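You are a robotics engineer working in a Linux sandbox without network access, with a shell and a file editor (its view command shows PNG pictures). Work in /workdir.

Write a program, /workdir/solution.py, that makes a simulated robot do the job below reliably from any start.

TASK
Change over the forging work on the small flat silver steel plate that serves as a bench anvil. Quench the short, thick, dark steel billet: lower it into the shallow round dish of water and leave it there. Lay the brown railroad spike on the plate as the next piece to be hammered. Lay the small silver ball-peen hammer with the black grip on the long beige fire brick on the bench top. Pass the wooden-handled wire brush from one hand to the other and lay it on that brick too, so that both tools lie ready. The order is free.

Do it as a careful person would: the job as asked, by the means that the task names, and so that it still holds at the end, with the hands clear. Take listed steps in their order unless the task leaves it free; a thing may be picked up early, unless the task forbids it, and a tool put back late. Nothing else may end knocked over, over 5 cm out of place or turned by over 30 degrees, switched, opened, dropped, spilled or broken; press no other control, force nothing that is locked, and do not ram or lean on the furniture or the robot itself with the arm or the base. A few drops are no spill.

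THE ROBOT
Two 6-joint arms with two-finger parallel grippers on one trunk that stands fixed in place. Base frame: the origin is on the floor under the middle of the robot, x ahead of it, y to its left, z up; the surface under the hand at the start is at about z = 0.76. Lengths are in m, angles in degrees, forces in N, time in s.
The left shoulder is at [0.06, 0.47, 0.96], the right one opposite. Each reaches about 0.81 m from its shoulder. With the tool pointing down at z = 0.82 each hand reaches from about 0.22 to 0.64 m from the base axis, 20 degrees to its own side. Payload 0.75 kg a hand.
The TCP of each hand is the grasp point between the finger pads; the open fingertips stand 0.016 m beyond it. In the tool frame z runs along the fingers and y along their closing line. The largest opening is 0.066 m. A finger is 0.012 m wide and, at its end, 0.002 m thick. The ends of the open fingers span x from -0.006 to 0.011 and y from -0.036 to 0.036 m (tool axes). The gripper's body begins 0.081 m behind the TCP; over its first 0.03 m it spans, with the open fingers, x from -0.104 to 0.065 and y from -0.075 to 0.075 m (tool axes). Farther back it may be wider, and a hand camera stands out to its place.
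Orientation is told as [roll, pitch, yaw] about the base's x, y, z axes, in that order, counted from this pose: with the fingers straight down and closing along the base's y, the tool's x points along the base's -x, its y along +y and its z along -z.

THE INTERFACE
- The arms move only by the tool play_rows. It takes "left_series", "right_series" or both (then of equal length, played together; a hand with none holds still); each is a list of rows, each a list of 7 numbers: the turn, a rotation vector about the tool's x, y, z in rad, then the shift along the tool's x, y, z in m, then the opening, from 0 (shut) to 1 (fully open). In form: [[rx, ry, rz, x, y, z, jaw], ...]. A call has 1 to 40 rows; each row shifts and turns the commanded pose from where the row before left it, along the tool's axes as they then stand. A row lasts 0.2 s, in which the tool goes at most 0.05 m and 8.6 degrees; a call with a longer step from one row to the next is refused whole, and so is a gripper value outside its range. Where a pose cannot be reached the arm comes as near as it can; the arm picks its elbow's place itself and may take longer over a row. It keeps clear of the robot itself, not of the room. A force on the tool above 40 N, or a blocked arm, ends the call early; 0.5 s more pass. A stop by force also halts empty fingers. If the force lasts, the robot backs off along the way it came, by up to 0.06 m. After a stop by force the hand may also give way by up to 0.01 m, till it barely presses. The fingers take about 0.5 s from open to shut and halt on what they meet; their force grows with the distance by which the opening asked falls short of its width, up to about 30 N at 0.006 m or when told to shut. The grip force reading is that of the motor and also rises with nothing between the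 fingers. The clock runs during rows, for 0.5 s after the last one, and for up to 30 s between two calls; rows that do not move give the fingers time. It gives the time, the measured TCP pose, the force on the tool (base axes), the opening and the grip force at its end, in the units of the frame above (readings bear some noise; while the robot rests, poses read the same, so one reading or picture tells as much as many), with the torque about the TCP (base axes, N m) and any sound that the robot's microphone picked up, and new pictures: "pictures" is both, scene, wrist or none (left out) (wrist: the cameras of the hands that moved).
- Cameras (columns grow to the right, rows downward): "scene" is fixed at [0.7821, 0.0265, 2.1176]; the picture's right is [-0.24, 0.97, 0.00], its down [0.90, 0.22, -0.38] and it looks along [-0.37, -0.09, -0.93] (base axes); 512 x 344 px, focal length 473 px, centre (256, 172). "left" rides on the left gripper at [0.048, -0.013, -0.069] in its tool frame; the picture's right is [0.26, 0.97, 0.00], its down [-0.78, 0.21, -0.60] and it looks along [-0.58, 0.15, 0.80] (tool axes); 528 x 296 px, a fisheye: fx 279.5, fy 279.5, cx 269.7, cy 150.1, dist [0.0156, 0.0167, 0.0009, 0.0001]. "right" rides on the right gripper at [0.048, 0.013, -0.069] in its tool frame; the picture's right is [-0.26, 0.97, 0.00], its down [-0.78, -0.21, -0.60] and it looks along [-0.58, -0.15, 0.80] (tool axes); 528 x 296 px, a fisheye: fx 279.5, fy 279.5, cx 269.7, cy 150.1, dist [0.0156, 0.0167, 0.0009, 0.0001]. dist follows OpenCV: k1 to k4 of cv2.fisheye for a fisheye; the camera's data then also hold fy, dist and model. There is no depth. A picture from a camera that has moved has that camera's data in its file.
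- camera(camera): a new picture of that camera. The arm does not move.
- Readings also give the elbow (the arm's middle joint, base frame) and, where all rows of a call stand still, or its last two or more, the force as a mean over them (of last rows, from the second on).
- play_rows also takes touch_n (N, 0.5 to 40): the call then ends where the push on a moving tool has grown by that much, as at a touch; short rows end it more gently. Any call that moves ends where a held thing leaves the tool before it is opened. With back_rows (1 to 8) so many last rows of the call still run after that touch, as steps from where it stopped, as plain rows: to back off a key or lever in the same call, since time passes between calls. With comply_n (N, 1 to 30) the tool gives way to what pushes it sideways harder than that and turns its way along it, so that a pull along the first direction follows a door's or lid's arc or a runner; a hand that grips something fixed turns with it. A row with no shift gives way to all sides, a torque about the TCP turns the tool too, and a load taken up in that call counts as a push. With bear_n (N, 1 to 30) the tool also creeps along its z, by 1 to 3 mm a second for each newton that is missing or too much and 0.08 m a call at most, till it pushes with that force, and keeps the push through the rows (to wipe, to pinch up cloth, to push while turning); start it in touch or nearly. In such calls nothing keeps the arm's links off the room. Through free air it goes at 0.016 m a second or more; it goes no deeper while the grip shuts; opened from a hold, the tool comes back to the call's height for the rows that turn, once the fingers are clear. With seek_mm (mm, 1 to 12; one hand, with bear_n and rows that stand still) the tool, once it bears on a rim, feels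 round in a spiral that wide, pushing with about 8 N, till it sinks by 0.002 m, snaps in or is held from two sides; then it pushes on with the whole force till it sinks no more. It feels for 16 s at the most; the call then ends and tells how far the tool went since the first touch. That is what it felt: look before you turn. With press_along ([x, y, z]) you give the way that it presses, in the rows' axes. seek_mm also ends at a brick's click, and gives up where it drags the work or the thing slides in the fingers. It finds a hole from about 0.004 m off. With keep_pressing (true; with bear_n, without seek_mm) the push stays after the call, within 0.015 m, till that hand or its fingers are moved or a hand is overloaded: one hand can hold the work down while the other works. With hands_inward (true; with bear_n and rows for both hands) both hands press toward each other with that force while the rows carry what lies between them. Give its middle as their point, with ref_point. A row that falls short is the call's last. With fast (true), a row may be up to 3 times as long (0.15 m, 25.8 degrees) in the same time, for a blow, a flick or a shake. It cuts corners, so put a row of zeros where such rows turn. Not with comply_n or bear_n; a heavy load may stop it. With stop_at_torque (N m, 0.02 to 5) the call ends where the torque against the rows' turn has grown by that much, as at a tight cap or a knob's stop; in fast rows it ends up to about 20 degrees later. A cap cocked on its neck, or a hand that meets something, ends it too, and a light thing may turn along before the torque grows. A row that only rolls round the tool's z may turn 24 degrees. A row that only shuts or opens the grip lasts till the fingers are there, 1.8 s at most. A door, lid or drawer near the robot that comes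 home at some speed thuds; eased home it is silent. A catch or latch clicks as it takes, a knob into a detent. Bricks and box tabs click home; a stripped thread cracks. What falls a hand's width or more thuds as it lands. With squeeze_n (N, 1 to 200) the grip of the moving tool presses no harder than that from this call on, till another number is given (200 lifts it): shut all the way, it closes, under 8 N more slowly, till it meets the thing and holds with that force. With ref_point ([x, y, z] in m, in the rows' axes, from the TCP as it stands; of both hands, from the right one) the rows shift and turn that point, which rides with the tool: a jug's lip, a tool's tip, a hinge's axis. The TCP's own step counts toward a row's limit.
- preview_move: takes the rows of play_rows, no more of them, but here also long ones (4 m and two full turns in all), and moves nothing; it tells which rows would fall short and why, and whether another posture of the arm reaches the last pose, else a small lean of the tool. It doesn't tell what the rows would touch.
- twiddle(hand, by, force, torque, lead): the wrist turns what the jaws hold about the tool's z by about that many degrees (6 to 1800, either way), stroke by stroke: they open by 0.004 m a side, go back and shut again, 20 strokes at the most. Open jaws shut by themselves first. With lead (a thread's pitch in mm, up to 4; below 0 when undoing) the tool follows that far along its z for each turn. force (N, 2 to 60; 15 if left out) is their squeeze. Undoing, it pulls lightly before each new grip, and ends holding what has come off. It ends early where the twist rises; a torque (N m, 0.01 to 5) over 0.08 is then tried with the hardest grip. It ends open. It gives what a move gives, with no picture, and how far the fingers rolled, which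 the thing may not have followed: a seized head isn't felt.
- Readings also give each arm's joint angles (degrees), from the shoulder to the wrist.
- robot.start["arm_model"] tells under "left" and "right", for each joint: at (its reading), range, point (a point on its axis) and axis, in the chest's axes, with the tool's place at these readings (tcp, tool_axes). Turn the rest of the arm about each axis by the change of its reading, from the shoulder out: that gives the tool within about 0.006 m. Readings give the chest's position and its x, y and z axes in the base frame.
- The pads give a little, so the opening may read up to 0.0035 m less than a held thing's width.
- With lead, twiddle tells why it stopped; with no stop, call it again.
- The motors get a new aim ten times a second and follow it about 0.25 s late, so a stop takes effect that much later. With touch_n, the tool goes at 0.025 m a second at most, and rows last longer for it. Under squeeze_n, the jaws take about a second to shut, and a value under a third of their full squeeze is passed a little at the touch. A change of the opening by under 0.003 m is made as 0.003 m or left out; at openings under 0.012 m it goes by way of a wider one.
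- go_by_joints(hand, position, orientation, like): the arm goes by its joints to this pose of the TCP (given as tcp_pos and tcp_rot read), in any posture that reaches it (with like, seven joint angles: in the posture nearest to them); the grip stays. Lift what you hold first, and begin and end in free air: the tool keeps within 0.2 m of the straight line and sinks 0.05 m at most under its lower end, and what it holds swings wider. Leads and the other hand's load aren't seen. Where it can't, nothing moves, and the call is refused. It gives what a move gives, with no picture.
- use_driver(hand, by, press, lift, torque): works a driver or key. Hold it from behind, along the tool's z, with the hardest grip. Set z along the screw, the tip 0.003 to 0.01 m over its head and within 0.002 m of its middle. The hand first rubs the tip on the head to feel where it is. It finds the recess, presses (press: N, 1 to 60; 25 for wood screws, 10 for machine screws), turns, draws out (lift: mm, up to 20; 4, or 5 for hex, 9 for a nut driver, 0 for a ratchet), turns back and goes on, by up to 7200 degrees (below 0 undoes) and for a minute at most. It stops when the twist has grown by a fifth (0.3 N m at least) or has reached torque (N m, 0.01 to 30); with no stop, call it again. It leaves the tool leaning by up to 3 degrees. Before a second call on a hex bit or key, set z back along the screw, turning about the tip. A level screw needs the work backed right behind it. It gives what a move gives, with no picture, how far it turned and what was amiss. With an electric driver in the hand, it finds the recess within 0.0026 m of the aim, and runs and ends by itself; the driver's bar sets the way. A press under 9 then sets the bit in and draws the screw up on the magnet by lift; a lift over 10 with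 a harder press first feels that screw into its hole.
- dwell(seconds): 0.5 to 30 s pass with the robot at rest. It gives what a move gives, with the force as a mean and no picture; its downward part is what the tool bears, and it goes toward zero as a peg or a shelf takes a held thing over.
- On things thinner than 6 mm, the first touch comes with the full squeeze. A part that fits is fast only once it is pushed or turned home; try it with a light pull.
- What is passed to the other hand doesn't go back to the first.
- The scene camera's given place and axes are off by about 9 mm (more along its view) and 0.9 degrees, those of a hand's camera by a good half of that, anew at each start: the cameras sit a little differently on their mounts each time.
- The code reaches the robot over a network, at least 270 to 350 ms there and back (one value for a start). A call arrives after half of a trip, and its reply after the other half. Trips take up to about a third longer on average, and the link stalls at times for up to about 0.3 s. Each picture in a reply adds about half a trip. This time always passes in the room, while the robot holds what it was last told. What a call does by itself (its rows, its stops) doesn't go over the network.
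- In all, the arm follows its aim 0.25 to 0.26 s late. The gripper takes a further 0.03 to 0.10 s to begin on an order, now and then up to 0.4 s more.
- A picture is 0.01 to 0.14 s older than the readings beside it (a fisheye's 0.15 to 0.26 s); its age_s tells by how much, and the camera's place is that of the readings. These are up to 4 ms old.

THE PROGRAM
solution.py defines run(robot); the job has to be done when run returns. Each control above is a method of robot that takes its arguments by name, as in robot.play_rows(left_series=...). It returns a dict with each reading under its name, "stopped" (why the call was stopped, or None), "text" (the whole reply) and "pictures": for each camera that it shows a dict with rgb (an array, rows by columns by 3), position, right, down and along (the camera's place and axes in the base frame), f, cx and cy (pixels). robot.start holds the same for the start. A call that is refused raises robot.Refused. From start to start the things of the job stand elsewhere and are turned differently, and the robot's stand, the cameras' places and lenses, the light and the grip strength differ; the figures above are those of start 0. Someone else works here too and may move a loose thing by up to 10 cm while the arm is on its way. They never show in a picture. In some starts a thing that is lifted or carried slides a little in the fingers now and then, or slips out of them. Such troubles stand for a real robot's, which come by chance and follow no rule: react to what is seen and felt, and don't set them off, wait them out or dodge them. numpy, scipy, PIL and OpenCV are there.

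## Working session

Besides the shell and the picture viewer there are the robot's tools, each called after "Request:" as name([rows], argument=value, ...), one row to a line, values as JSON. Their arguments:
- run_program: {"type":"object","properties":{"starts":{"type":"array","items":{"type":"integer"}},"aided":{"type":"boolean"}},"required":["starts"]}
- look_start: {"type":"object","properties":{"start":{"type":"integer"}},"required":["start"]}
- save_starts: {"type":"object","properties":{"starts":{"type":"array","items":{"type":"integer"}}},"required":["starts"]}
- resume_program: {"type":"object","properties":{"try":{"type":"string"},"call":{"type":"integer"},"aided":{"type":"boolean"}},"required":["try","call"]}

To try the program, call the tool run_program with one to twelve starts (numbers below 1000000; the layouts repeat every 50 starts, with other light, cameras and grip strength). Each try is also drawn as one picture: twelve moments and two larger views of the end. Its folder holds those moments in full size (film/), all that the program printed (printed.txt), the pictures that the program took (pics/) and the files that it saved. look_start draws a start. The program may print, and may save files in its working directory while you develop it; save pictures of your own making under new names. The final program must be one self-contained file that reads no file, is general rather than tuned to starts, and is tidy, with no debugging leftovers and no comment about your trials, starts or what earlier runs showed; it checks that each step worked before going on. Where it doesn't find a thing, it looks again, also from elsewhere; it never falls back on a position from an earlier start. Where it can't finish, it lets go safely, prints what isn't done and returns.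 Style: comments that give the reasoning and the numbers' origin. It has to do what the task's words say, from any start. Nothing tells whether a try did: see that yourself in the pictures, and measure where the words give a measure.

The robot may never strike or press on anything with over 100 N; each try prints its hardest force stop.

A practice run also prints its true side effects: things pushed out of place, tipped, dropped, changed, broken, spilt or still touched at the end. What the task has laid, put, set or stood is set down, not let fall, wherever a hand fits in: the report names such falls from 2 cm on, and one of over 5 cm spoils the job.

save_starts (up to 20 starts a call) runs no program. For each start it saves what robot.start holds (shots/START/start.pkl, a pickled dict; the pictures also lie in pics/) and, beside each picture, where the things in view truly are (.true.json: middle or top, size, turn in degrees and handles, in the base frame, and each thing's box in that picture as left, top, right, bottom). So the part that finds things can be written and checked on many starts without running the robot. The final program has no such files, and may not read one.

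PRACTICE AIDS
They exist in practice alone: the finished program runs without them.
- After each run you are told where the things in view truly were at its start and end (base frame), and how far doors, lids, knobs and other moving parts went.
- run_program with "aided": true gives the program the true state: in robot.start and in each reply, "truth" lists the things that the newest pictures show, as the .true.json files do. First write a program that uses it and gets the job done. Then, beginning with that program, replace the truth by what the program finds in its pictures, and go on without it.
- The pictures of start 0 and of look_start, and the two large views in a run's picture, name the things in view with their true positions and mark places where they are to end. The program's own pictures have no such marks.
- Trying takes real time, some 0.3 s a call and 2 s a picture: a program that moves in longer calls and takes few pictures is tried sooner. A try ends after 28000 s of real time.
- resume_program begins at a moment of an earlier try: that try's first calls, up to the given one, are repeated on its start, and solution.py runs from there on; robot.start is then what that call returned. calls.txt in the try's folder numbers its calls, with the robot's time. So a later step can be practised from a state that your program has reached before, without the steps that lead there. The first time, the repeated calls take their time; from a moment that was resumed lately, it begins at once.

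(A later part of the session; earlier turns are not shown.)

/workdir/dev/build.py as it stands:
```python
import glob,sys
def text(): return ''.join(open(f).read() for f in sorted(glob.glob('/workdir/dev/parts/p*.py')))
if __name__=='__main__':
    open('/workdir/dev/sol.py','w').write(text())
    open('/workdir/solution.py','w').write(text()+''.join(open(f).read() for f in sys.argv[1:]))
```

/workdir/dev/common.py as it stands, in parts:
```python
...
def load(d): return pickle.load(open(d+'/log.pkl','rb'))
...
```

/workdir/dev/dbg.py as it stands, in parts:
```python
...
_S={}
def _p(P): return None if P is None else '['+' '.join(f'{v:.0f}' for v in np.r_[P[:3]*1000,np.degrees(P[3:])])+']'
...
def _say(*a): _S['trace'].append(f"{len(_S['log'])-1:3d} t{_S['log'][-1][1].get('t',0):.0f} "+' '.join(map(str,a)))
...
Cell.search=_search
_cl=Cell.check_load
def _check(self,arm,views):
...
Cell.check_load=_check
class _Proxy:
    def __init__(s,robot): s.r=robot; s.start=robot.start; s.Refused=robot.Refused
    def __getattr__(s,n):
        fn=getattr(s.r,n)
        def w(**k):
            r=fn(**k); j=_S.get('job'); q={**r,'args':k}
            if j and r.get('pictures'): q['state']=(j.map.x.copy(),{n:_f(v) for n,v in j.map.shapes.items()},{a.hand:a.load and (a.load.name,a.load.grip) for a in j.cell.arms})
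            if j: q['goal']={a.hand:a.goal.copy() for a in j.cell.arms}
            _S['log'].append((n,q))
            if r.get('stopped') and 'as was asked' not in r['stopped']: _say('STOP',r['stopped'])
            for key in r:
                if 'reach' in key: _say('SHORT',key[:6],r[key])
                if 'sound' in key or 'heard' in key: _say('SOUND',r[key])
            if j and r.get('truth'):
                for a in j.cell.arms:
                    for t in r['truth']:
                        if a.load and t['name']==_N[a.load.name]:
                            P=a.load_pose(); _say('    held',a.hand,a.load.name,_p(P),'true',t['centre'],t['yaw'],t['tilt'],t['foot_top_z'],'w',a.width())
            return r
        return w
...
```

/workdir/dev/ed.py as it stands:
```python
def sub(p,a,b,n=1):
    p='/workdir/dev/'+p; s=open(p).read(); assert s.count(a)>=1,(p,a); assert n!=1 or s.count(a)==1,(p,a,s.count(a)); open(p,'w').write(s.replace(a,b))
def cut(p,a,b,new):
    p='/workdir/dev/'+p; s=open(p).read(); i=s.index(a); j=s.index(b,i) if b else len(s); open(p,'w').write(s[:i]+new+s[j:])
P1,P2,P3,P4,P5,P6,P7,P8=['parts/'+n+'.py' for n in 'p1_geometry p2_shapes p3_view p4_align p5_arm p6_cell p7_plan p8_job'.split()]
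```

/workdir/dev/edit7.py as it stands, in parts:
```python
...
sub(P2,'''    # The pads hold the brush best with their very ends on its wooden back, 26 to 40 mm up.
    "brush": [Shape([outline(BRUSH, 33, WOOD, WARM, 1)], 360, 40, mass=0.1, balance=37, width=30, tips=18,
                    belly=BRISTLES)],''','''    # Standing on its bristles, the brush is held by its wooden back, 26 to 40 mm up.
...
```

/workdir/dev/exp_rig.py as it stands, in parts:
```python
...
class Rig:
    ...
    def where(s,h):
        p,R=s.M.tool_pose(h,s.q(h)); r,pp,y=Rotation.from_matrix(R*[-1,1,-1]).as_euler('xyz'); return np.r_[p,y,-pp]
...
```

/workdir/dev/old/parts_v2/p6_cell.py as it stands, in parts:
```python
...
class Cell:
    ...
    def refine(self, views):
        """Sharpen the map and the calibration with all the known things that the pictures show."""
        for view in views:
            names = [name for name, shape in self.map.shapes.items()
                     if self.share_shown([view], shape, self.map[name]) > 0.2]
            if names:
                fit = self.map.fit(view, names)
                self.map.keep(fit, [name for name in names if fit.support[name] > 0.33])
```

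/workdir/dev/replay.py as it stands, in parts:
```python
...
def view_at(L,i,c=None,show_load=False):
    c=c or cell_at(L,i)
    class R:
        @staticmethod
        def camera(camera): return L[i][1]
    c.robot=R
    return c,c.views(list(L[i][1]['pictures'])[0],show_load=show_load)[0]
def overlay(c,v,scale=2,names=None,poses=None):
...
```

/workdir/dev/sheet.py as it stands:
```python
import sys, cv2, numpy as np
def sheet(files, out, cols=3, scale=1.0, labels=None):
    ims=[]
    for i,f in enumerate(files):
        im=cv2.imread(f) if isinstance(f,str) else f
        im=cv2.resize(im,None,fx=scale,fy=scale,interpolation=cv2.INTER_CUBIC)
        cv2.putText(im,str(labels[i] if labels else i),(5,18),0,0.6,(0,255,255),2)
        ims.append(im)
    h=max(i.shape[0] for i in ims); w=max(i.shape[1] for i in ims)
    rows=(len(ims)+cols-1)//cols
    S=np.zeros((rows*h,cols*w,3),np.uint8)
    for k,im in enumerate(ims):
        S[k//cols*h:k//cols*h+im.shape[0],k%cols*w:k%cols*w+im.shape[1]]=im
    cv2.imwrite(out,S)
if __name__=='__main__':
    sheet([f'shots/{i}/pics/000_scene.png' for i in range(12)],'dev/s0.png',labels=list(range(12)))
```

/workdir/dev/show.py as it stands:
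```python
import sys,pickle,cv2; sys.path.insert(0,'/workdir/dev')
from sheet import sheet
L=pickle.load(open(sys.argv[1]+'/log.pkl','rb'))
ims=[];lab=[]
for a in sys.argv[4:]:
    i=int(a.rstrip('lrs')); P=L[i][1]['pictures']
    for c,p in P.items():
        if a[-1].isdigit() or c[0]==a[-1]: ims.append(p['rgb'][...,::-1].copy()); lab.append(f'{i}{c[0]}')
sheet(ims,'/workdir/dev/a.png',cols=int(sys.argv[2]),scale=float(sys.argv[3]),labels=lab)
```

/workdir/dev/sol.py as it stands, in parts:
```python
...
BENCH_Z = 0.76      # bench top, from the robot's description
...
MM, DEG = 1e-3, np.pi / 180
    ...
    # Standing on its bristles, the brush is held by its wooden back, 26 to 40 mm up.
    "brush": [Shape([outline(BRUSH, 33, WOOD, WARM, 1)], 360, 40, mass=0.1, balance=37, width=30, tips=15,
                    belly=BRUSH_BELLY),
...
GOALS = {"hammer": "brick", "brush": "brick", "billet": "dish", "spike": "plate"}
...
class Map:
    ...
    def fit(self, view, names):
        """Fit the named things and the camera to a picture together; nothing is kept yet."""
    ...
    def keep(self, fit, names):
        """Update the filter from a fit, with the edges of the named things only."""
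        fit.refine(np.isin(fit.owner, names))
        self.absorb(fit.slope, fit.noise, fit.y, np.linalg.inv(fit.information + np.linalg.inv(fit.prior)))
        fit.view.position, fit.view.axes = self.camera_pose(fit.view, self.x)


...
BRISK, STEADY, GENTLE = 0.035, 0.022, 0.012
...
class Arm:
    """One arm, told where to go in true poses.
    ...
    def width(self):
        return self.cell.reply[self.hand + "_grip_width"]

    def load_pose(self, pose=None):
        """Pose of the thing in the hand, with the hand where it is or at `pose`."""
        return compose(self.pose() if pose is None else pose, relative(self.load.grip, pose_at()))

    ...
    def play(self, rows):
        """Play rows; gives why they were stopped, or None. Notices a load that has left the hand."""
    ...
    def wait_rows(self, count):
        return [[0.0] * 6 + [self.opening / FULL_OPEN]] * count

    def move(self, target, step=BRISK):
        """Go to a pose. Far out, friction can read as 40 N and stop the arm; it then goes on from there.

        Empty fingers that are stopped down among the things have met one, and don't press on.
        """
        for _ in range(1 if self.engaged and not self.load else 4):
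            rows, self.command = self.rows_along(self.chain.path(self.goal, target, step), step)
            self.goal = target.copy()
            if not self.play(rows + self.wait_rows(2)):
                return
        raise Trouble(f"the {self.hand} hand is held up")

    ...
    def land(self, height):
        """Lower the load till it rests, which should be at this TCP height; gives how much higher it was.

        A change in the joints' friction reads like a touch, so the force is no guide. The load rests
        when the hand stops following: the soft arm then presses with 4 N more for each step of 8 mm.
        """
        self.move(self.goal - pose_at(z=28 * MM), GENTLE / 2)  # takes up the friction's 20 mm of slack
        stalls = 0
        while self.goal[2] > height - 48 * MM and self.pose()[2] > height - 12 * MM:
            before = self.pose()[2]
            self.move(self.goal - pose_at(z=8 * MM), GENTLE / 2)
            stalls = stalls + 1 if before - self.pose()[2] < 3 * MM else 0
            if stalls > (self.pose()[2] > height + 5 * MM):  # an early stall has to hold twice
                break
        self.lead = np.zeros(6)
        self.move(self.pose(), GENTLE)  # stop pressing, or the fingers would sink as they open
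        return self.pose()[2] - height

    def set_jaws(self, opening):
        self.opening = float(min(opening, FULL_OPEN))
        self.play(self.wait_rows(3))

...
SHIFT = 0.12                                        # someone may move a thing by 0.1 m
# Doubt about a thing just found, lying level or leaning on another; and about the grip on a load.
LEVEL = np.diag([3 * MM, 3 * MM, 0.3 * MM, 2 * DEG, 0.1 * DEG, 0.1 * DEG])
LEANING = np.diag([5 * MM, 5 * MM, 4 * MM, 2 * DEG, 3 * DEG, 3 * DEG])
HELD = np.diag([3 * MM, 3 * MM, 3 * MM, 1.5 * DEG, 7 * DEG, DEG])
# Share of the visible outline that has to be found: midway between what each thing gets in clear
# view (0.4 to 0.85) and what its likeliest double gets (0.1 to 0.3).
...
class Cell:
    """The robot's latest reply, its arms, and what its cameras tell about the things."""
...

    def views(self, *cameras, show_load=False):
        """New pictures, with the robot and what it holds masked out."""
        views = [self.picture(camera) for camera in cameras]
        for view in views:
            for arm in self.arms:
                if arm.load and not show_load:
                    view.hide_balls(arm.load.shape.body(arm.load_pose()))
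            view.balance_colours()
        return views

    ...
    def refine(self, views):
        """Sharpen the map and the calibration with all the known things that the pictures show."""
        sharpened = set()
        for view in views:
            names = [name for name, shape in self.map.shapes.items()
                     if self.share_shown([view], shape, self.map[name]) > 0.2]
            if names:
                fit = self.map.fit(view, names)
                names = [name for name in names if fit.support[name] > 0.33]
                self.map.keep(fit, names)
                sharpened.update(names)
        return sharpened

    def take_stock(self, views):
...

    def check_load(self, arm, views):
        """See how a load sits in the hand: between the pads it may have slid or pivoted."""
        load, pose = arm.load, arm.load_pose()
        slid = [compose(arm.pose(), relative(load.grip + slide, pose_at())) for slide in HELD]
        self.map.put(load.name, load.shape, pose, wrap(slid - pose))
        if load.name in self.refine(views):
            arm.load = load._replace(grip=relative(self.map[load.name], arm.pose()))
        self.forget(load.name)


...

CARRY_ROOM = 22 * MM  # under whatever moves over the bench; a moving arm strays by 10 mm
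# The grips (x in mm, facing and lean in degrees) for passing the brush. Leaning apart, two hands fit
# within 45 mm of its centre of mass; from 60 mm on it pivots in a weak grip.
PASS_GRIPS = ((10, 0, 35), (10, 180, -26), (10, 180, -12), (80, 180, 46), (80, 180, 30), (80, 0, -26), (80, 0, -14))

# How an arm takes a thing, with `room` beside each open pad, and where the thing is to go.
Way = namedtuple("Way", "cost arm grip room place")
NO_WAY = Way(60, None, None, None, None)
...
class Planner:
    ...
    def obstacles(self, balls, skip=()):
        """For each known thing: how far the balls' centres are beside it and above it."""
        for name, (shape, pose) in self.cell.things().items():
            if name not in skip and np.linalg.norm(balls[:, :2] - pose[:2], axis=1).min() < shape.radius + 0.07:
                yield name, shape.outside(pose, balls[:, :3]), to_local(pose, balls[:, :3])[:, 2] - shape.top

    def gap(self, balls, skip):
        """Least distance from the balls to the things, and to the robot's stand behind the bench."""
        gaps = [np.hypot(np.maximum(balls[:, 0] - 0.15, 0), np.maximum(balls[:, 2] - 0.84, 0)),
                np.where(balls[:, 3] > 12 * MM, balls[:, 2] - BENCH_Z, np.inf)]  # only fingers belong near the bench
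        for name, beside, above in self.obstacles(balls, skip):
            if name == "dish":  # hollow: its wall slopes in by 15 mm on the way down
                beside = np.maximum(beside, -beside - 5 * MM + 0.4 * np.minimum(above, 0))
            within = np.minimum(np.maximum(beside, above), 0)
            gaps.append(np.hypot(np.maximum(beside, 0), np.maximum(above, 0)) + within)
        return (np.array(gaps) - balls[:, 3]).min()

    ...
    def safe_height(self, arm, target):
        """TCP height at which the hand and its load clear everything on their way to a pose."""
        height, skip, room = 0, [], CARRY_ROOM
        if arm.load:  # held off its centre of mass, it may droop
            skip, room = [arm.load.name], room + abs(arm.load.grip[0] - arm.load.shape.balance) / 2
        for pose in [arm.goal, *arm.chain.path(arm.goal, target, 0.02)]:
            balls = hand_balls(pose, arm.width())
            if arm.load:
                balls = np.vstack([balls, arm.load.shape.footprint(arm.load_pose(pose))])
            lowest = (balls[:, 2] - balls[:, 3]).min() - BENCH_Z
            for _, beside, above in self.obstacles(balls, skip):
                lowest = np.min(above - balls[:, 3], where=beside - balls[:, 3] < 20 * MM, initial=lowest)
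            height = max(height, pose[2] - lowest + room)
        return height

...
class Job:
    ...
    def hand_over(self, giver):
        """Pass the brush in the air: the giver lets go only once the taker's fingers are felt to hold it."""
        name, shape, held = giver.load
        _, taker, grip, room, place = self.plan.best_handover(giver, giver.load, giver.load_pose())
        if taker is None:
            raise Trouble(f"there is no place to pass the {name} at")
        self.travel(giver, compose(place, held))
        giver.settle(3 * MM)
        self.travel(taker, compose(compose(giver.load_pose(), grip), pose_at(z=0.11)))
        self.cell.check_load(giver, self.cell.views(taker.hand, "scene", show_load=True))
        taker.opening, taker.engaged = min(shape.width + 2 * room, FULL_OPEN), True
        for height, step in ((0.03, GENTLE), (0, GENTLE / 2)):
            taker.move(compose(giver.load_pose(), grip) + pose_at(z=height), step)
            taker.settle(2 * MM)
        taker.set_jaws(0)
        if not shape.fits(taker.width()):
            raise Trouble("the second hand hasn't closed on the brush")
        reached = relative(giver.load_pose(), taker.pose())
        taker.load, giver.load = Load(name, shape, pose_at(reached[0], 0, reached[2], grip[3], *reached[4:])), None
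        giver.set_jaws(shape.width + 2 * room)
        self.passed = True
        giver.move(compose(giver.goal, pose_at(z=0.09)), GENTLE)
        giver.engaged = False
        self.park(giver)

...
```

View /workdir/dev/a.png

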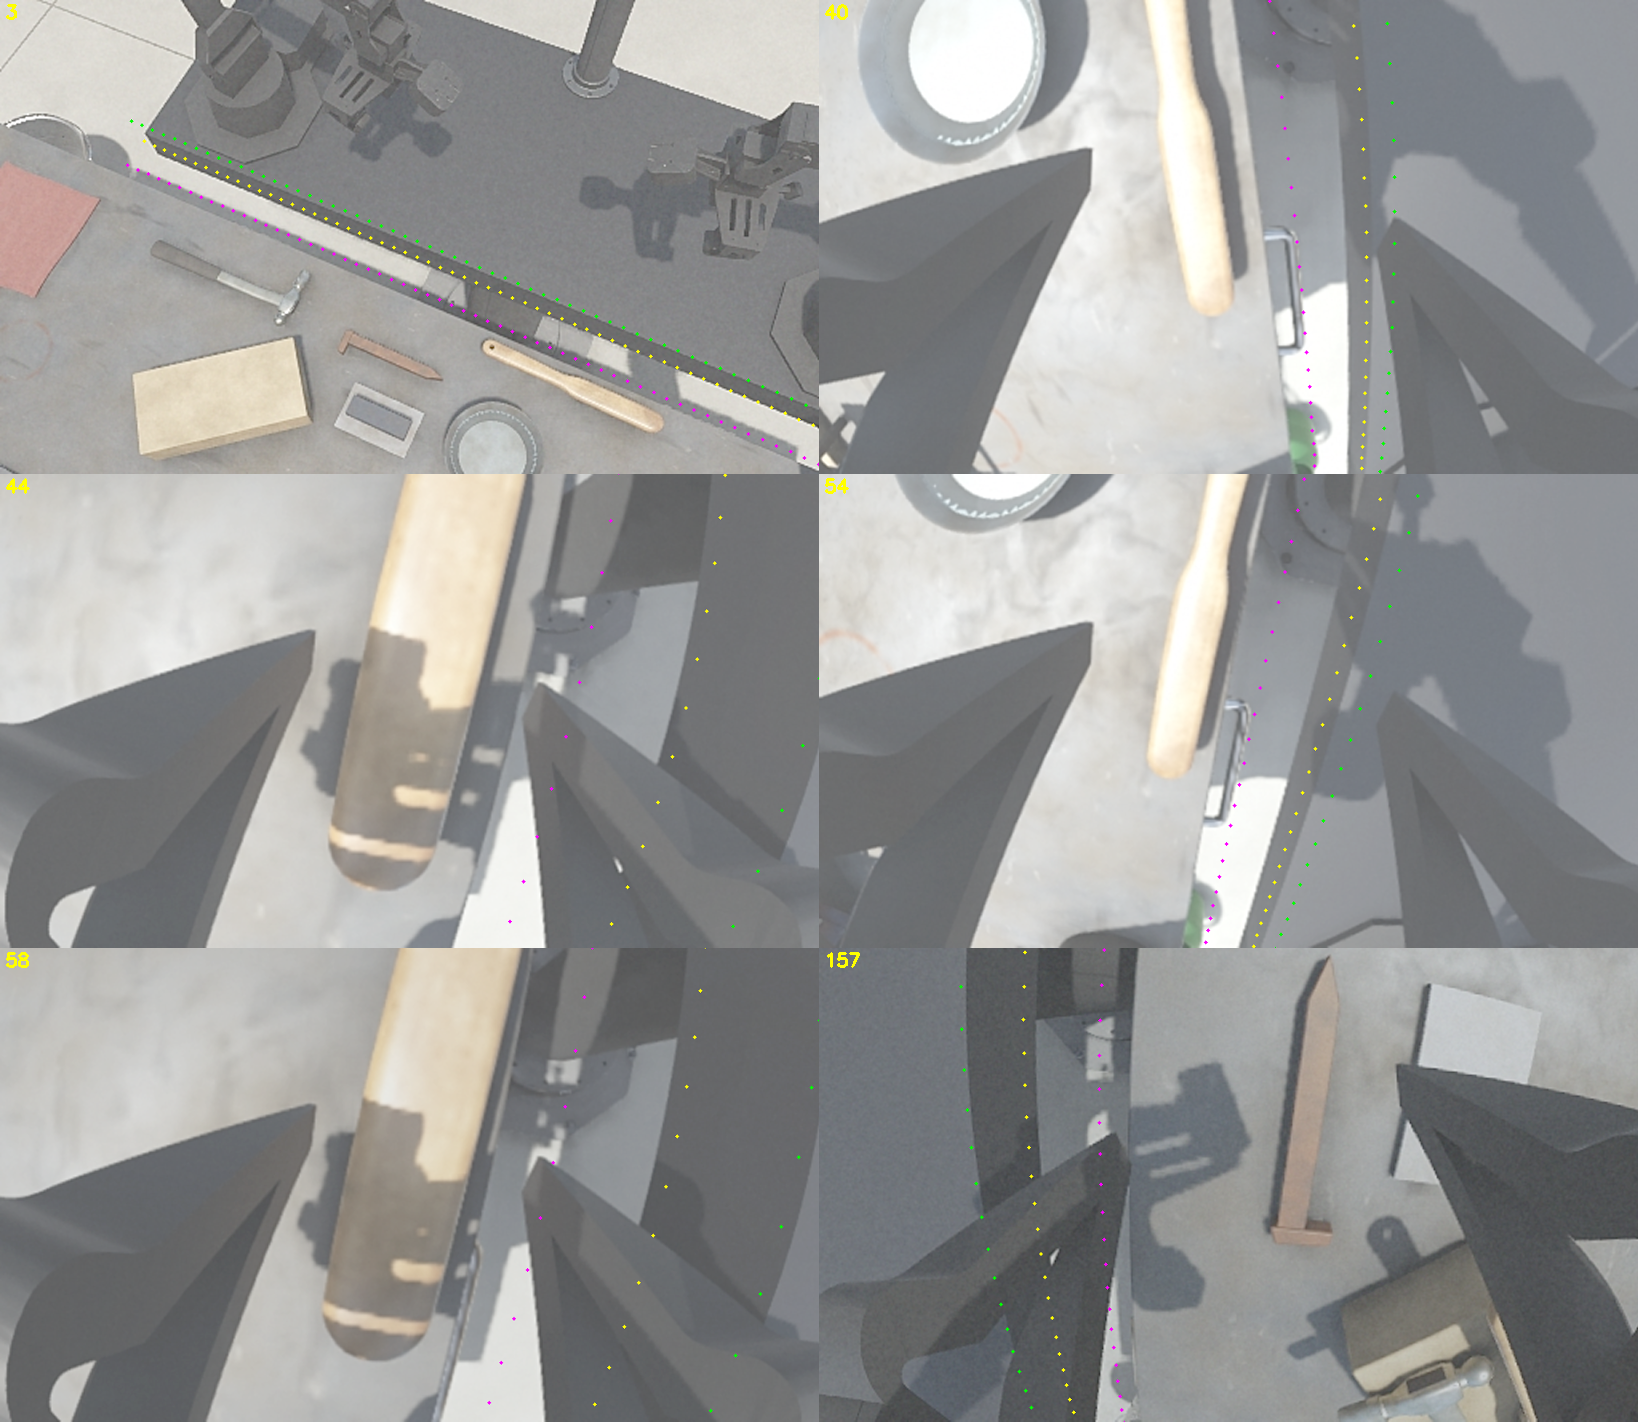

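```bash
cd /workdir/dev && grep -h "STOP\|SHORT" ../runs/01[3-9]*/trace.txt ../runs/02*/trace.txt | sed -E 's/[0-9.]+/N/g' | cut -c1-150 | sed -E 's/^ *N tN //' | sort | uniq -c; grep -l blocked ../runs/*/trace.txt; grep -B6 -A3 STOP ../runs/020_start30/trace.txt | tail -14 | cut -c1-180; grep -c "still.*False" ../runs/020*/trace.txt; grep "still.*False" ../runs/020*/trace.txt | cut -c12-170
```

```text
      5 SHORT right  row N (row N: the arm would meet the other arm; short by N m and N degrees)
      1 STOP stopped in row N (left hand): the arm was blocked; the commanded pose is now the measured one
     34 STOP stopped in row N (left hand): the force on the tool passed its limit at N N (the readings are from after the stop); the commanded pose is n
    118 STOP stopped in row N (left hand): the force on the tool passed its limit at N N (the readings are from after the stop); the commanded pose is no
      6 STOP stopped in row N (left hand): the held thing left the tool; the commanded pose is now the measured one
      2 STOP stopped in row N (right hand): the force on the tool passed its limit at N N (the readings are from after the stop); the commanded pose is 
      4 STOP stopped in row N (right hand): the force on the tool passed its limit at N N (the readings are from after the stop); the commanded pose is n
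../runs/020_start79/trace.txt
 48 t119     held left brush [268 155 760 89 -0 0] true [0.257, 0.163, 0.78] 88.0 0 [0.76, 0.8] w 0.0289
 48 t119 PRINT Trouble: the brush has slipped out of the left hand.
 51 t131 > survey
--
141 t341     held left billet [400 82 828 -76 0 -1] true [0.403, 0.078, 0.82] -75.0 4 [0.806, 0.834] w 0.0277
142 t343     held left billet [403 79 813 -76 3 1] true [0.398, 0.088, 0.787] -75.0 2 [0.774, 0.799] w 0.0277
143 t345     held left billet [398 88 783 -75 1 -0] true [0.402, 0.085, 0.775] -75.0 0 [0.764, 0.786] w 0.0277
144 t347     held left billet [402 86 771 -75 1 0] true [0.403, 0.083, 0.775] -74.0 0 [0.764, 0.786] w 0.0277
145 t349     held left billet [404 84 771 -75 2 1] true [0.404, 0.082, 0.775] -75.0 0 [0.764, 0.786] w 0.0277
146 t350     held left billet [406 81 767 -75 3 1] true [0.405, 0.081, 0.775] -75.0 0 [0.764, 0.786] w 0.0277
147 t352 STOP stopped in row 3 (left hand): the force on the tool passed its limit at 40 N (the readings are from after the stop); the commanded pose is now the measured one
147 t352     held left billet [406 79 764 -75 3 1] true [0.407, 0.078, 0.775] -75.0 0 [0.764, 0.786] w 0.0277
148 t354     held left billet [408 77 764 -75 4 1] true [0.407, 0.078, 0.775] -74.0 0 [0.764, 0.786] w 0.0277
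149 t357     held left billet [409 77 764 -75 4 2] true [0.407, 0.078, 0.775] -74.0 0 [0.764, 0.786] w 0.0277
../runs/020_start12/trace.txt:2
../runs/020_start19/trace.txt:4
../runs/020_start21/trace.txt:1
../runs/020_start30/trace.txt:1
../runs/020_start31/trace.txt:2
../runs/020_start38/trace.txt:2
../runs/020_start5/trace.txt:0
../runs/020_start52/trace.txt:0
../runs/020_start60/trace.txt:2
../runs/020_start62/trace.txt:3
../runs/020_start79/trace.txt:2
../runs/020_start8/trace.txt:0
_start12/trace.txt: 51 t0   still brush (left) False found 0.10 rival 0.12 share 0.39 [315 308 760 -40 -0 -0] [279 346 760 -42 -0 -0]
_start12/trace.txt: 74 t0   still brush (left) False found 0.06 rival 0.08 share 0.57 [323 279 760 -27 0 -0] [292 294 760 -27 0 -0]
_start19/trace.txt: 15 t0   still hammer (right) False found 0.17 rival 0.20 share 0.45 [328 -349 760 91 -0 -0] [328 -335 760 88 -0 -0]
_start19/trace.txt: 54 t0   still brush (left) False found 0.32 rival 0.39 share 0.63 [270 97 760 -89 -0 -0] [272 79 760 -92 -0 -0]
_start19/trace.txt:107 t0   still brush (left) False found 0.21 rival 0.30 share 0.62 [322 25 760 -93 0 -0] [325 -1 760 -96 0 -0]
_start19/trace.txt:220 t0   still spike (right) False found 0.07 rival 0.07 share 0.64 [318 -142 761 -2 -0 -0] [320 -142 761 -2 -0 -0]
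_start21/trace.txt:106 t0   still billet (scene) False found 0.27 rival 0.34 share 1.00 [399 273 764 -74 0 0] [400 254 764 -72 -0 0]
_start30/trace.txt: 98 t0   still billet (right) False found 0.13 rival 0.13 share 0.77 [419 -77 768 -90 0 -0] [418 -73 768 -90 0 -0]
_start31/trace.txt: 61 t0   still brush (left) False found 0.03 rival 0.07 share 0.39 [294 71 760 82 -0 -0] [302 143 760 84 -0 -0]
_start31/trace.txt:169 t0   still plate (right,scene) False found 0.06 rival 0.15 share 0.41 [419 -32 760 -90 -0 0] [433 18 760 -88 -0 0]
_start38/trace.txt:116 t0   still plate (left,scene) False found 0.04 rival 0.08 share 0.26 [416 71 760 -90 0 0] [401 -13 760 -70 0 -0]
_start38/trace.txt:121 t0   still plate (left,scene) False found 0.03 rival 0.08 share 0.25 [416 71 760 -90 0 0] [296 131 760 -70 0 -0]
_start60/trace.txt:123 t0   still plate (left,scene) False found 0.03 rival 0.13 share 0.28 [423 15 760 -90 0 -0] [527 131 760 -75 0 -0]
_start60/trace.txt:130 t0   still plate (left,scene) False found 0.02 rival 0.15 share 0.21 [423 16 760 -90 0 -0] [527 130 760 -75 0 -0]
_start62/trace.txt: 45 t0   still brush (left) False found 0.08 rival 0.10 share 0.37 [315 308 760 -40 -0 -0] [281 352 760 -45 -0 -0]
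_start62/trace.txt:130 t0   still plate (left,scene) False found 0.12 rival 0.15 share 0.30 [418 72 760 90 -0 0] [404 -30 760 105 0 0]
_start62/trace.txt:136 t0   still plate (left,scene) False found 0.01 rival 0.13 share 0.17 [418 72 760 90 -0 0] [514 149 760 70 -0 0]
_start79/trace.txt: 46 t0   still brush (left) False found 0.11 rival 0.16 share 0.45 [304 176 760 123 -0 0] [291 201 760 120 -0 0]
_start79/trace.txt:124 t0   still brick (right,scene) False found 0.29 rival 0.44 share 0.61 [556 -281 760 -13 0 -0] [562 -263 760 -15 0 -0]
```

```bash
cd /workdir/dev && python3 t_slide2.py 013 016 020 | cut -c1-230
```

```text
013_start52 brush r dz [-2, -3, -2, -12, -10, -11, -11, -11, -13, -12, 0, -2] ext [-5, -5, -6, 22, 12, 34, 34, 34, 25, 33, -5, -10] F 20.5
013_start56 brush l dz [-7, -6, -9, -9, -10, -9, -9, -9, 3, 4, 4, 3, 4, 4] ext [-10, 17, 21, 21, 3, 19, 20, 20, -12, -11, -10, -10, -15, -15] F 30.0
013_start56 brush r dz [3, 5, 4, 5, 5, 4, 4, 4, 4, 3, 3, 4] ext [-15, -11, -11, -15, -12, 16, 16, 16, 16, 16, 2, -4] F 30.0
013_start60 brush r dz [-2, -2, -2, -2, -1, -11, -11, -11, -12, -11, -6, -6] ext [-4, -3, -3, -5, -3, 17, 17, 17, 18, 19, -5, -5] F 30.0
013_start67 brush r dz [-2, -1, -1, -2, 0, 0, 0, 0, 0, -1, 0, 0] ext [12, 12, 12, 3, 12, 12, 12, 12, 12, 13, -5, -9] F 24.3
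013_start75 brush r dz [2, 2, 0, 1, 1, 0, 0, 0, -1, -1, 4, 2] ext [-9, -9, -8, 4, -6, 16, 16, 16, 13, 16, 0, -5] F 30.0
013_start80 billet l dz [0, 0, 1, 1, 0, 1, 0, 0, 2, 0, 1, 0, -1, 0, 0, 0, 0, 0, -1, -1, 0, -1] ext [-2, -8, 0, 7, 3, 3, 0, 11, 9, 9, -1, -9, -9, -10, -10, -10, -10, -9, -9, -9, -16, -14] F 24.5
016_start13 brush r dz [3, 1, 1, 1, 1, -5, -5, -5, -5, -4, 1, 0] ext [2, 3, 4, 2, 7, 1, 1, 1, -9, 19, -5, -5] F 25.1
016_start17 brush r dz [1, 0, 0, 0, 1, 3, 3, 3, 2, 1, 2, 2] ext [-5, -5, -12, -13, -5, 14, 14, 14, 14, 15, -5, -9] F 30.0
016_start27 brush r dz [4, 4, 6, 5, 5, 5, 5, 5, 5, 1, 1, 1] ext [-5, -5, -4, 8, -1, 15, 15, 15, 9, 35, -4, -10] F 25.5
016_start31 brush l dz [1, 1, 1, 2, 2, 2, 1, -5, -5, -4, -3, -4, -4, -4] ext [-2, 4, 4, 4, 1, 5, 5, -23, -23, -24, -24, -25, -24, -24] F 30.0
016_start31 brush r dz [-4, -3, -4, -5, -4, -1, -1, -1, -1, -2, -1, 0] ext [-25, -24, -23, -24, -22, 3, 3, 3, 1, 4, -5, -10] F 30.0
016_start37 brush l dz [0, 0, 2, 2, 1, 2, 1, 1, -3, -3, -2, -3, -3, -4, -2, -2] ext [2, 2, 4, 4, 0, 2, 1, 2, -23, -23, -22, -22, -22, -21, -21, -21] F 30.0
016_start37 brush r dz [-3, -3, -3, -4, -3, -1, -1, -1, -2, -2, -2, 0] ext [-21, -21, -22, -25, -21, 26, 26, 26, 23, 24, 18, -4] F 30.0
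016_start52 brush r dz [-1, -1, -2, -2, -2, -33, -33, -33, -32, -5, -4, -3, 15, 16] ext [-16, -16, -18, -3, -18, 101, 101, 101, 90, 30, 29, 28, 30, 24] F 20.4
016_start80 brush l dz [0, 0, 3, 3, 2, 2, 1, -1, 0, -1, 0, 0, 0, 0] ext [-1, 1, 0, 0, 3, 2, 1, -22, -22, -22, -22, -23, -23, -22] F 24.5
016_start80 brush r dz [1, 0, 0, 1, 1, 1, 1, 1, 1, 1, 2, 3] ext [-21, -22, -22, -22, -15, 12, 12, 12, 12, 20, 10, -5] F 24.5
020_start12 brush l dz [-6, -6, -4, -4, -4, -4, -5, -5, 9, 9, 9, 10, 10] ext [-5, -7, -7, -7, -4, -6, -6, -6, -42, -43, -43, -44, -44] F 30.0
020_start12 brush r dz [9, 9, 9, 9, 9, 9, 10, 10, 11, 11, 10, 8, 9] ext [-43, -44, -44, -43, -27, -42, 14, 14, 13, 12, 29, 14, 5] F 30.0
020_start19 brush l dz [1, 2, -1, -3, -3, -4, -4, -5, -4, -4, -4, -4, -4, -4, -4, -5, -4, -4, -5, -4, -5, -5, -4, -3, -3, -4, -3, -2] ext [-2, 2, 119, 108, 89, 86, 86, 72, 71, 71, 71, 71, 70, 69, 69, 64, 64, 64, 62, 62, 54, 56, 58
020_start30 brush l dz [0, 0, -1, -2, -2, -3, -3, -5, -4, -3, -3] ext [-1, 2, 14, 14, 14, 16, 16, -26, -26, -26, -25] F 30.0
020_start30 brush r dz [-4, -3, -4, -5, -5, -4, -5, -5, -5, -5, -5, -2, -1] ext [-25, -25, -25, -26, -44, -25, 34, 34, 34, 34, 43, 10, -5] F 30.0
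020_start31 brush r dz [-2, -2, -3, -3, -2, -2, 0, 0, 0, 1, 0, 0, 0] ext [2, 2, 2, 3, -1, 0, 16, 16, 16, -9, 18, -2, -6] F 30.0
020_start38 brush l dz [0, -1, 1, 1, 0, 0, 0, 7, 7, 6, 7, 7] ext [3, 1, 2, 1, 1, 3, 3, -20, -25, -26, -25, -25] F 30.0
020_start38 brush r dz [7, 7, 8, 7, 7, 7, 8, 8, 8, 8, 8, 6, 7] ext [-25, -27, -22, -21, -4, -21, 9, 9, 9, 2, 27, 0, -4] F 30.0
020_start52 brush r dz [0, 0, 0, 0, 0, 0, 0, 0, 0, 0, 2, 2] ext [-7, -2, -1, 11, -1, 13, 13, 14, 10, 13, -5, -10] F 20.2
020_start62 brush l dz [0, 0, -1, -1, -1, -2, -1, -1, 7, 7, 7, 7, 7, 8, 7] ext [-1, 0, 11, 2, 12, 13, 14, 14, -9, -9, -9, -9, -10, -11, -9] F 30.0
020_start62 brush r dz [6, 6, 7, 7, 6, 7, 5, 5, 6, 6, 5, 6, 6] ext [-9, -9, -10, -10, -13, -9, -7, -8, -8, -7, 11, -4, -4] F 30.0
020_start79 brush l dz [0, 0, -3, -1, -1, 0, 0, 0, 0, 0, 4, 4, 3, 2, 2, 3, 3, 3, 3, 3, 3, 3, 4, 3, 2, 1, -1, -1, -1] ext [2, -2, -10, 20, 18, 21, 24, 22, 23, 23, -70, -70, -70, -69, -69, -69, -69, -68, -68, -68, -72, -72, -71, -63
```

```bash
cd /workdir/dev && python3 show.py ../runs/020_start31 2 1.6 53 55 61 110
```

```text
(no output)
```

View /workdir/dev/a.png

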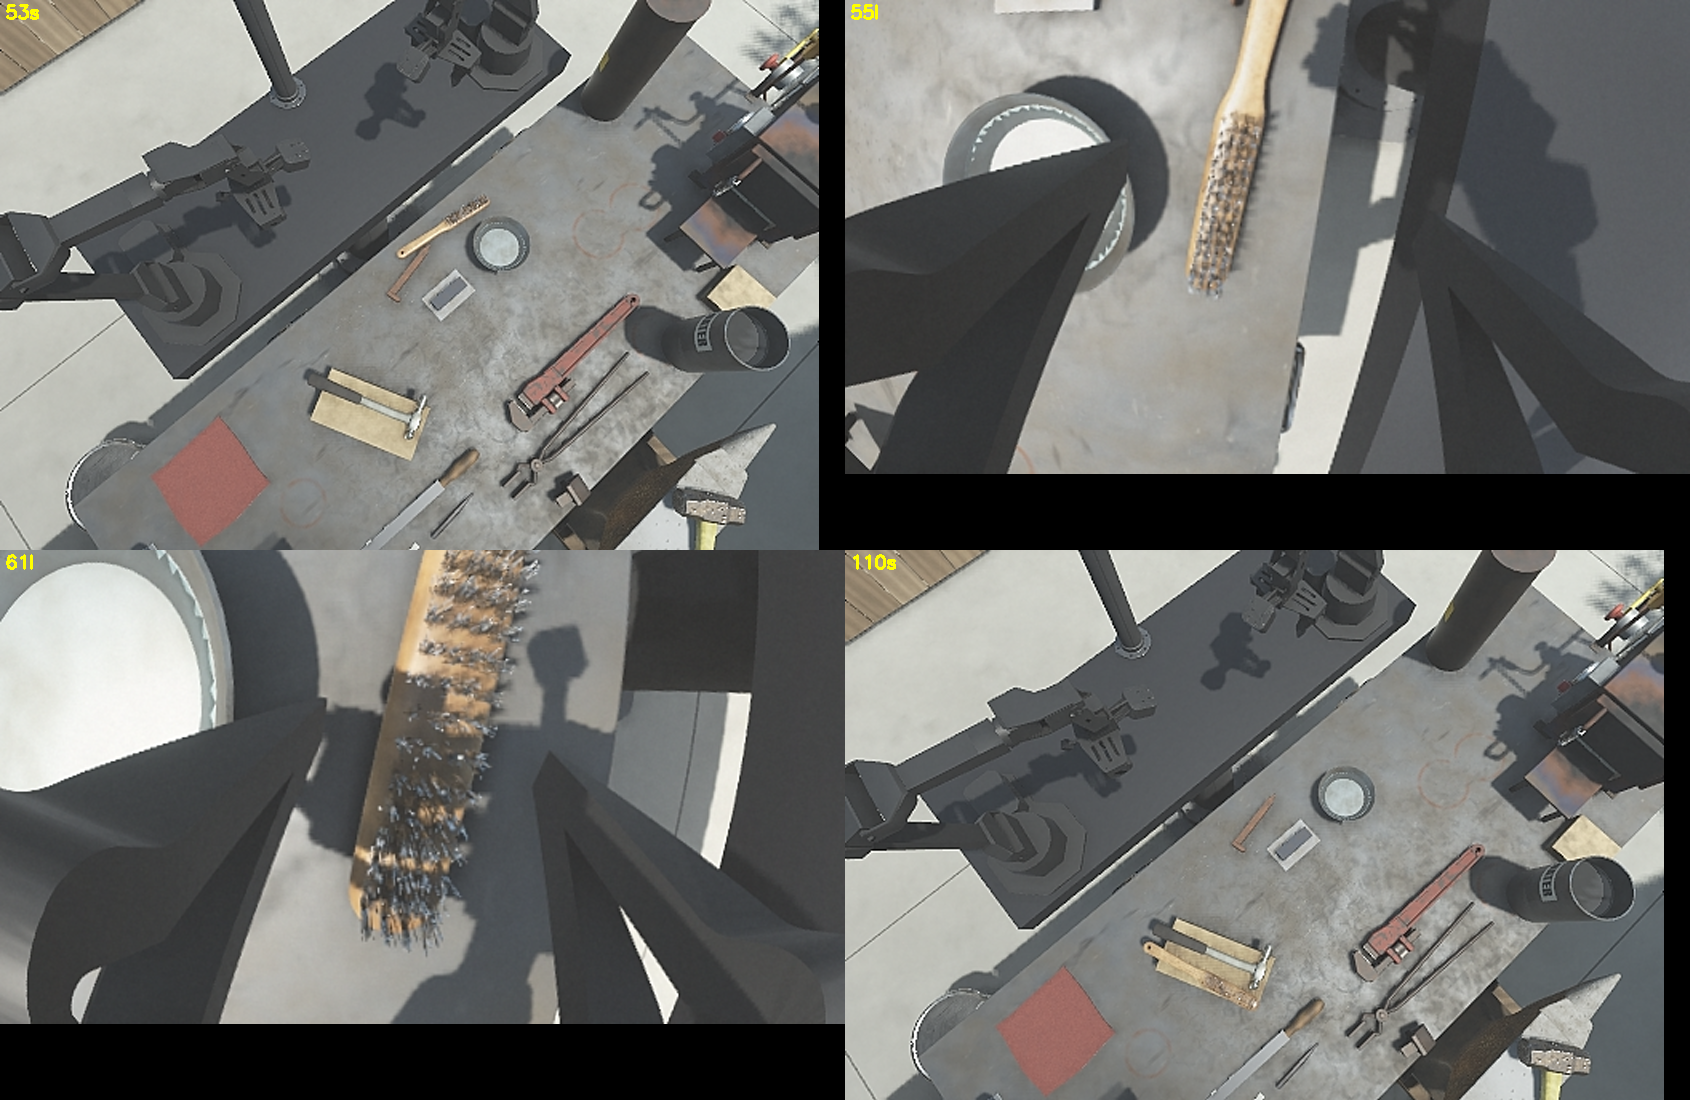

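```bash
cd /workdir/dev && cp -r parts old/parts_v6 && cat > edit9.py <<'E'
from ed import *
# stand
sub(P7,'''        """For each known thing: how far the balls' centres are beside it and above it."""
''','''        """For the robot's stand and each known thing: how far the balls' centres are beside it and above it."""
        yield "stand", balls[:, 0] - STAND_X, balls[:, 2] - STAND_Z
''')
sub(P7,'''        """Least distance from the balls to the things, and to the robot's stand behind the bench."""
        gaps = [np.hypot(np.maximum(balls[:, 0] - 0.15, 0), np.maximum(balls[:, 2] - 0.84, 0)),
                np.where(balls[:, 3] > 12 * MM, balls[:, 2] - BENCH_Z, np.inf)]  # only fingers belong near the bench
''','''        """Least distance from the balls to the obstacles."""
        gaps = [np.where(balls[:, 3] > 12 * MM, balls[:, 2] - BENCH_Z, np.inf)]  # only fingers belong near the bench
''')
sub(P7,'''CARRY_ROOM = 22 * MM ''','''STAND_X, STAND_Z = 0.175, 0.84  # front top edge of the slab that the arms stand on, measured in pictures
CARRY_ROOM = 22 * MM ''')
cut(P7,"# The grips (x in mm","\n# How an arm takes",'''# The grips (x in mm, facing and lean in degrees) for passing the brush. Leaning apart, two hands fit
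# within 50 mm of its centre of mass. From 60 mm on it pivots in a weak grip, and so it does on its taper.
PASS_GRIPS = ((15, 0, 35), (15, 180, -26), (15, 180, -12), (85, 180, 46), (85, 180, 30), (85, 0, -26), (85, 0, -14))
''')
sub(P2,"width=30, tips=15,","width=30, tips=18,")
# blocked
sub(P5,'''            if not self.play(rows + self.wait_rows(2)):
                return
''','''            stopped = self.play(rows + self.wait_rows(2))
            if not stopped:
                return
            if "force" not in stopped:
                break
''')
sub(P5,"height + 5 * MM):  # an early stall has to hold twice","height + 10 * MM):  # an early stall has to hold twice")
# no check_load
cut(P6,"\n    def check_load",None,"")
sub(P6,'''# Doubt about a thing just found, lying level or leaning on another; and about the grip on a load.''','''# Doubt about a thing just found, lying level or leaning on another.''')
sub(P6,"HELD = np.diag([3 * MM, 3 * MM, 3 * MM, 1.5 * DEG, 7 * DEG, DEG])\n","")
sub(P6,"def views(self, *cameras, show_load=False):","def views(self, *cameras):")
sub(P6,"if arm.load and not show_load:","if arm.load:")
sub(P6,'''        sharpened = set()
''','')
sub(P6,'''                names = [name for name in names if fit.support[name] > 0.33]
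                self.map.keep(fit, names)
                sharpened.update(names)
        return sharpened
''','''                self.map.keep(fit, [name for name in names if fit.support[name] > 0.33])
''')
sub(P8,'''        self.cell.check_load(giver, self.cell.views(taker.hand, "scene", show_load=True))
''','')
cut('dbg.py',"_cl=Cell.check_load","class _Proxy","")
sub('replay.py',",show_load=show_load","")
E
python3 edit9.py && (python3 t_plan3.py 0 $(seq 0 2 39) > pa.txt &  python3 t_plan3.py 0 $(seq 1 2 39) > pb.txt; wait); sort -n pa.txt pb.txt | cut -c1-170
```

```text
 0 | ham 0.1 r | bru 2.7 l (85,30) e145 w26 r-127 > (15,-26) lay 1.1 e102 w41 r110 v31 s0 t0 | bil 2.4 r RELAY(17) 280 80 760 0.0 l | spi 0.0 r 8
 1 | ham 0.0 r | bru 2.8 l (15,35) e131 w23 r-122 > (85,-26) lay 1.9 e64 w70 r75 v-31 s0 t6 | bil 2.7 l | spi 0.2 l 4
 2 | ham 0.5 r | bru 1.7 l (15,35) e122 w21 r-109 > (85,46) lay 0.9 e120 w38 r118 v-31 s0 t0 | bil 3.0 r RELAY(21) 280 80 760 0.0 l | spi 0.0 r 6
 3 | ham 0.1 r | bru 3.0 l (15,35) e138 w26 r-131 > (85,-26) lay 1.8 e66 w76 r62 v31 s0 t6 | bil 0.0 l | spi 0.0 l 4
 4 | ham 0.7 r | bru 2.4 l (85,-26) e130 w32 r71 > (15,35) lay 1.3 e96 w33 r66 v-31 s0 t0 | bil 1.4 l | spi 0.9 l 4
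 5 | ham 1.4 r | bru 10.2 l (15,35) e122 w16 r-106 > (85,-26) lay 8.8 e58 w65 r77 v33 s-7 t12 | bil 2.8 l | spi 0.9 r 9
 6 | ham 0.3 r | bru 4.3 l (15,35) e138 w26 r-131 > (85,46) lay 2.7 e64 w74 r106 v-31 s0 t0 | bil 0.0 l | spi 0.0 l 4
 7 | ham 0.0 r | bru 1.7 l (15,35) e136 w30 r-130 > (85,-26) lay 0.5 e106 w47 r93 v31 s0 t0 | bil 2.8 l | spi 0.2 l 4
 8 | ham 0.0 r | bru 1.5 l (15,35) e131 w23 r-121 > (85,46) lay 0.6 e71 w71 r-108 v31 s0 t0 | bil 2.8 l | spi 0.8 r 4
 9 | ham 0.2 r | bru 2.3 l (15,-26) e118 w24 r101 > (85,30) lay 0.8 e121 w18 r23 v31 s0 t0 | bil 0.0 l | spi 0.0 l 3
10 | ham 0.2 r | bru 3.2 l (15,35) e116 w21 r-100 > (85,-14) lay 2.0 e66 w74 r60 v-31 s0 t6 | bil 2.8 l | spi 0.2 l 3
11 | ham 0.6 r | bru 2.0 l (15,35) e126 w22 r-115 > (85,46) lay 1.1 e111 w53 r120 v-31 s0 t0 | bil 0.0 l | spi 0.0 l 4
12 | ham 0.1 r | bru 4.2 l (85,-26) e88 w79 r-4 > (15,35) lay 1.5 e67 w61 r-86 v29 s-7 t0 | bil 0.0 l | spi 0.0 l 2
13 | ham 0.0 r | bru 1.3 l (15,35) e122 w21 r-109 > (85,-26) lay 0.5 e108 w44 r98 v31 s0 t0 | bil 3.0 r RELAY(21) 280 80 760 0.0 l | spi 0.0 r 6
14 | ham 0.2 r | bru 3.1 l (15,35) e109 w60 r134 > (85,46) lay 0.6 e65 w71 r-104 v31 s-0 t0 | bil 3.5 l | spi 0.2 l 5
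15 | ham 0.1 r | bru 1.3 l (15,35) e113 w20 r-93 > (85,46) lay 0.5 e85 w57 r-105 v31 s0 t0 | bil 2.5 r RELAY(23) 280 80 760 0.2 l | spi 0.0 r 7
16 | ham 0.0 r | bru 3.0 l (15,-26) e121 w20 r110 > (85,30) lay 1.5 e60 w81 r-109 v31 s0 t0 | bil 2.4 r RELAY(60) 280 80 760 0.0 l | spi 0.2 r 7
17 | ham 0.3 r | bru 3.4 l (85,-26) e142 w29 r60 > (15,35) lay 2.2 e117 w16 r52 v-29 s-7 t0 | bil 2.9 r RELAY(21) 320 80 760 0.0 l | spi 0.4 r 7
18 | ham 0.1 r | bru 3.1 l (85,-26) e131 w47 r43 > (15,35) lay 1.2 e80 w70 r-110 v31 s0 t0 | bil 2.8 l | spi 0.2 l 5
19 | ham 0.2 r | bru 1.3 l (15,35) e122 w21 r-109 > (85,46) lay 0.5 e78 w60 r-103 v-31 s0 t0 | bil 2.9 r RELAY(25) 320 80 760 3.0 l | spi 0.7 r 7
20 | ham 0.1 r | bru 3.6 l (15,35) e131 w23 r-122 > (85,-14) lay 2.0 e65 w73 r62 v31 s0 t6 | bil 2.8 l | spi 0.2 l 4
21 | ham 0.1 r | bru 3.9 l (15,35) e131 w23 r-122 > (85,-26) lay 3.0 e59 w75 r72 v31 s0 t6 | bil 2.8 l | spi 0.2 l 4
22 | ham 0.3 r | bru 2.4 l (85,-26) e135 w38 r55 > (15,35) lay 1.1 e82 w60 r97 v31 s0 t0 | bil 3.0 r RELAY(21) 280 80 760 0.0 l | spi 0.0 r 7
23 | ham 0.3 r | bru 1.2 l (15,35) e113 w22 r-97 > (85,46) lay 0.5 e112 w22 r-104 v-31 s0 t0 | bil 3.0 r RELAY(60) 320 80 760 5.2 l | spi 0.0 r 7
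24 | ham 0.1 r | bru 3.0 l (85,-26) e144 w34 r51 > (15,35) lay 1.1 e110 w19 r-46 v31 s0 t0 | bil 0.0 l | spi 0.3 l 3
25 | ham 0.3 r | bru 4.5 l (85,-26) e92 w75 r-21 > (15,35) lay 1.4 e63 w67 r91 v31 s0 t0 | bil 4.9 r RELAY(21) 320 80 760 0.0 l | spi 0.2 r 8
26 | ham 0.1 r | bru 2.0 l (15,35) e130 w20 r-120 > (85,-26) lay 0.7 e101 w62 r67 v31 s0 t0 | bil 2.9 r RELAY(21) 320 80 760 0.0 l | spi 0.6 r 6
27 | ham 1.0 r | bru 2.0 l (85,-26) e138 w20 r78 > (15,35) lay 0.9 e72 w53 r79 v31 s0 t0 | bil 20.3 l | spi 0.5 l 5
28 | ham 0.1 r | bru 2.2 l (15,35) e130 w28 r-123 > (85,-14) lay 0.9 e66 w78 r66 v-31 s0 t0 | bil 2.8 l | spi 0.2 l 4
29 | ham 0.6 r | bru 3.3 l (15,-26) e95 w76 r-5 > (85,30) lay 0.8 e111 w34 r72 v-31 s0 t0 | bil 2.9 r RELAY(21) 320 80 760 0.0 l | spi 0.5 r 5
30 | ham 0.1 r | bru 3.4 l (85,30) e142 w26 r-125 > (15,-26) lay 1.3 e69 w82 r60 v-31 s0 t0 | bil 7.4 r | spi 0.0 r 7
31 | ham 0.1 r | bru 2.7 l (85,-26) e129 w20 r93 > (15,35) lay 1.4 e118 w17 r-57 v31 s0 t0 | bil 3.2 r RELAY(21) 280 80 760 0.0 l | spi 0.0 r 6
32 | ham 0.1 r | bru 2.2 l (15,-26) e136 w39 r52 > (85,30) lay 0.7 e71 w75 r-109 v-31 s0 t0 | bil 0.0 l | spi 0.0 l 3
33 | ham 0.0 r | bru 2.4 l (85,-26) e148 w26 r58 > (15,35) lay 1.1 e86 w57 r-97 v-31 s0 t0 | bil 2.8 l | spi 0.2 l 4
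34 | ham 0.3 r | bru 2.0 l (85,-26) e145 w28 r58 > (15,35) lay 1.1 e67 w67 r94 v-31 s0 t0 | bil 2.9 r RELAY(21) 320 80 760 0.0 l | spi 0.0 r 6
35 | ham 0.3 r | bru 3.4 l (85,-14) e151 w20 r105 > (15,35) lay 1.2 e71 w69 r100 v31 s0 t0 | bil 0.0 l | spi 0.0 l 3
36 | ham 0.0 r | bru 1.4 l (15,35) e123 w20 r-109 > (85,46) lay 0.6 e128 w32 r-121 v31 s0 t0 | bil 0.0 l | spi 0.0 l 3
37 | ham 0.7 r | bru 1.9 l (85,-26) e116 w35 r82 > (15,35) lay 0.9 e74 w49 r74 v31 s0 t0 | bil 14.3 r RELAY(60) 280 80 760 0.6 l | spi 1.4 r 7
38 | ham 0.0 r | bru 3.4 l (85,-26) e150 w34 r46 > (15,35) lay 1.1 e105 w50 r-102 v-31 s0 t0 | bil 0.0 l | spi 0.0 l 3
39 | ham 0.6 r | bru 3.4 l (85,-26) e133 w33 r66 > (15,35) lay 1.3 e102 w32 r72 v31 s0 t0 | bil 4.3 r RELAY(21) 320 80 760 0.0 l | spi 1.5 r 8
```

```bash
cd /workdir/dev && cat > drop.py <<'E'

_mv=Arm.move
def _move(self,target,step=BRISK):
    if 'drops' not in _S:
        g=_S['rng']=np.random.default_rng(int(abs(_S['log'][0][1]['left_tcp_pos'][0])*1e6+abs(_S['log'][0][1]['right_tcp_pos'][1])*1e4))
        _S['drops']={n:(g.choice(['lift','carry','carry']),g.uniform(.15,1)) for n in g.choice(list(GOALS),2,replace=False)}
        _say('DROPS',_S['drops'])
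    d=self.load and _S['drops'].get(self.load.name)
    if d and (self.load.name!='brush' or self.hand=='right'):
        lateral=np.linalg.norm((target-self.goal)[:2])>.04
        if lateral or d[0]=='lift':
            del _S['drops'][self.load.name]
            path=self.chain.path(self.goal,target,.005)
            _mv(self,path[int((d[1] if lateral else 1)*(len(path)-1))],step)
            _say('FORCED DROP',self.load.name,_p(self.load_pose()))
            self.set_jaws(self.width()+.008); self.set_jaws(0)
            _say('DROP DID NOT EMPTY THE HAND')
    return _mv(self,target,step)
Arm.move=_move
E
python3 build.py dbg.py drop.py
```

```text
(no output)
```

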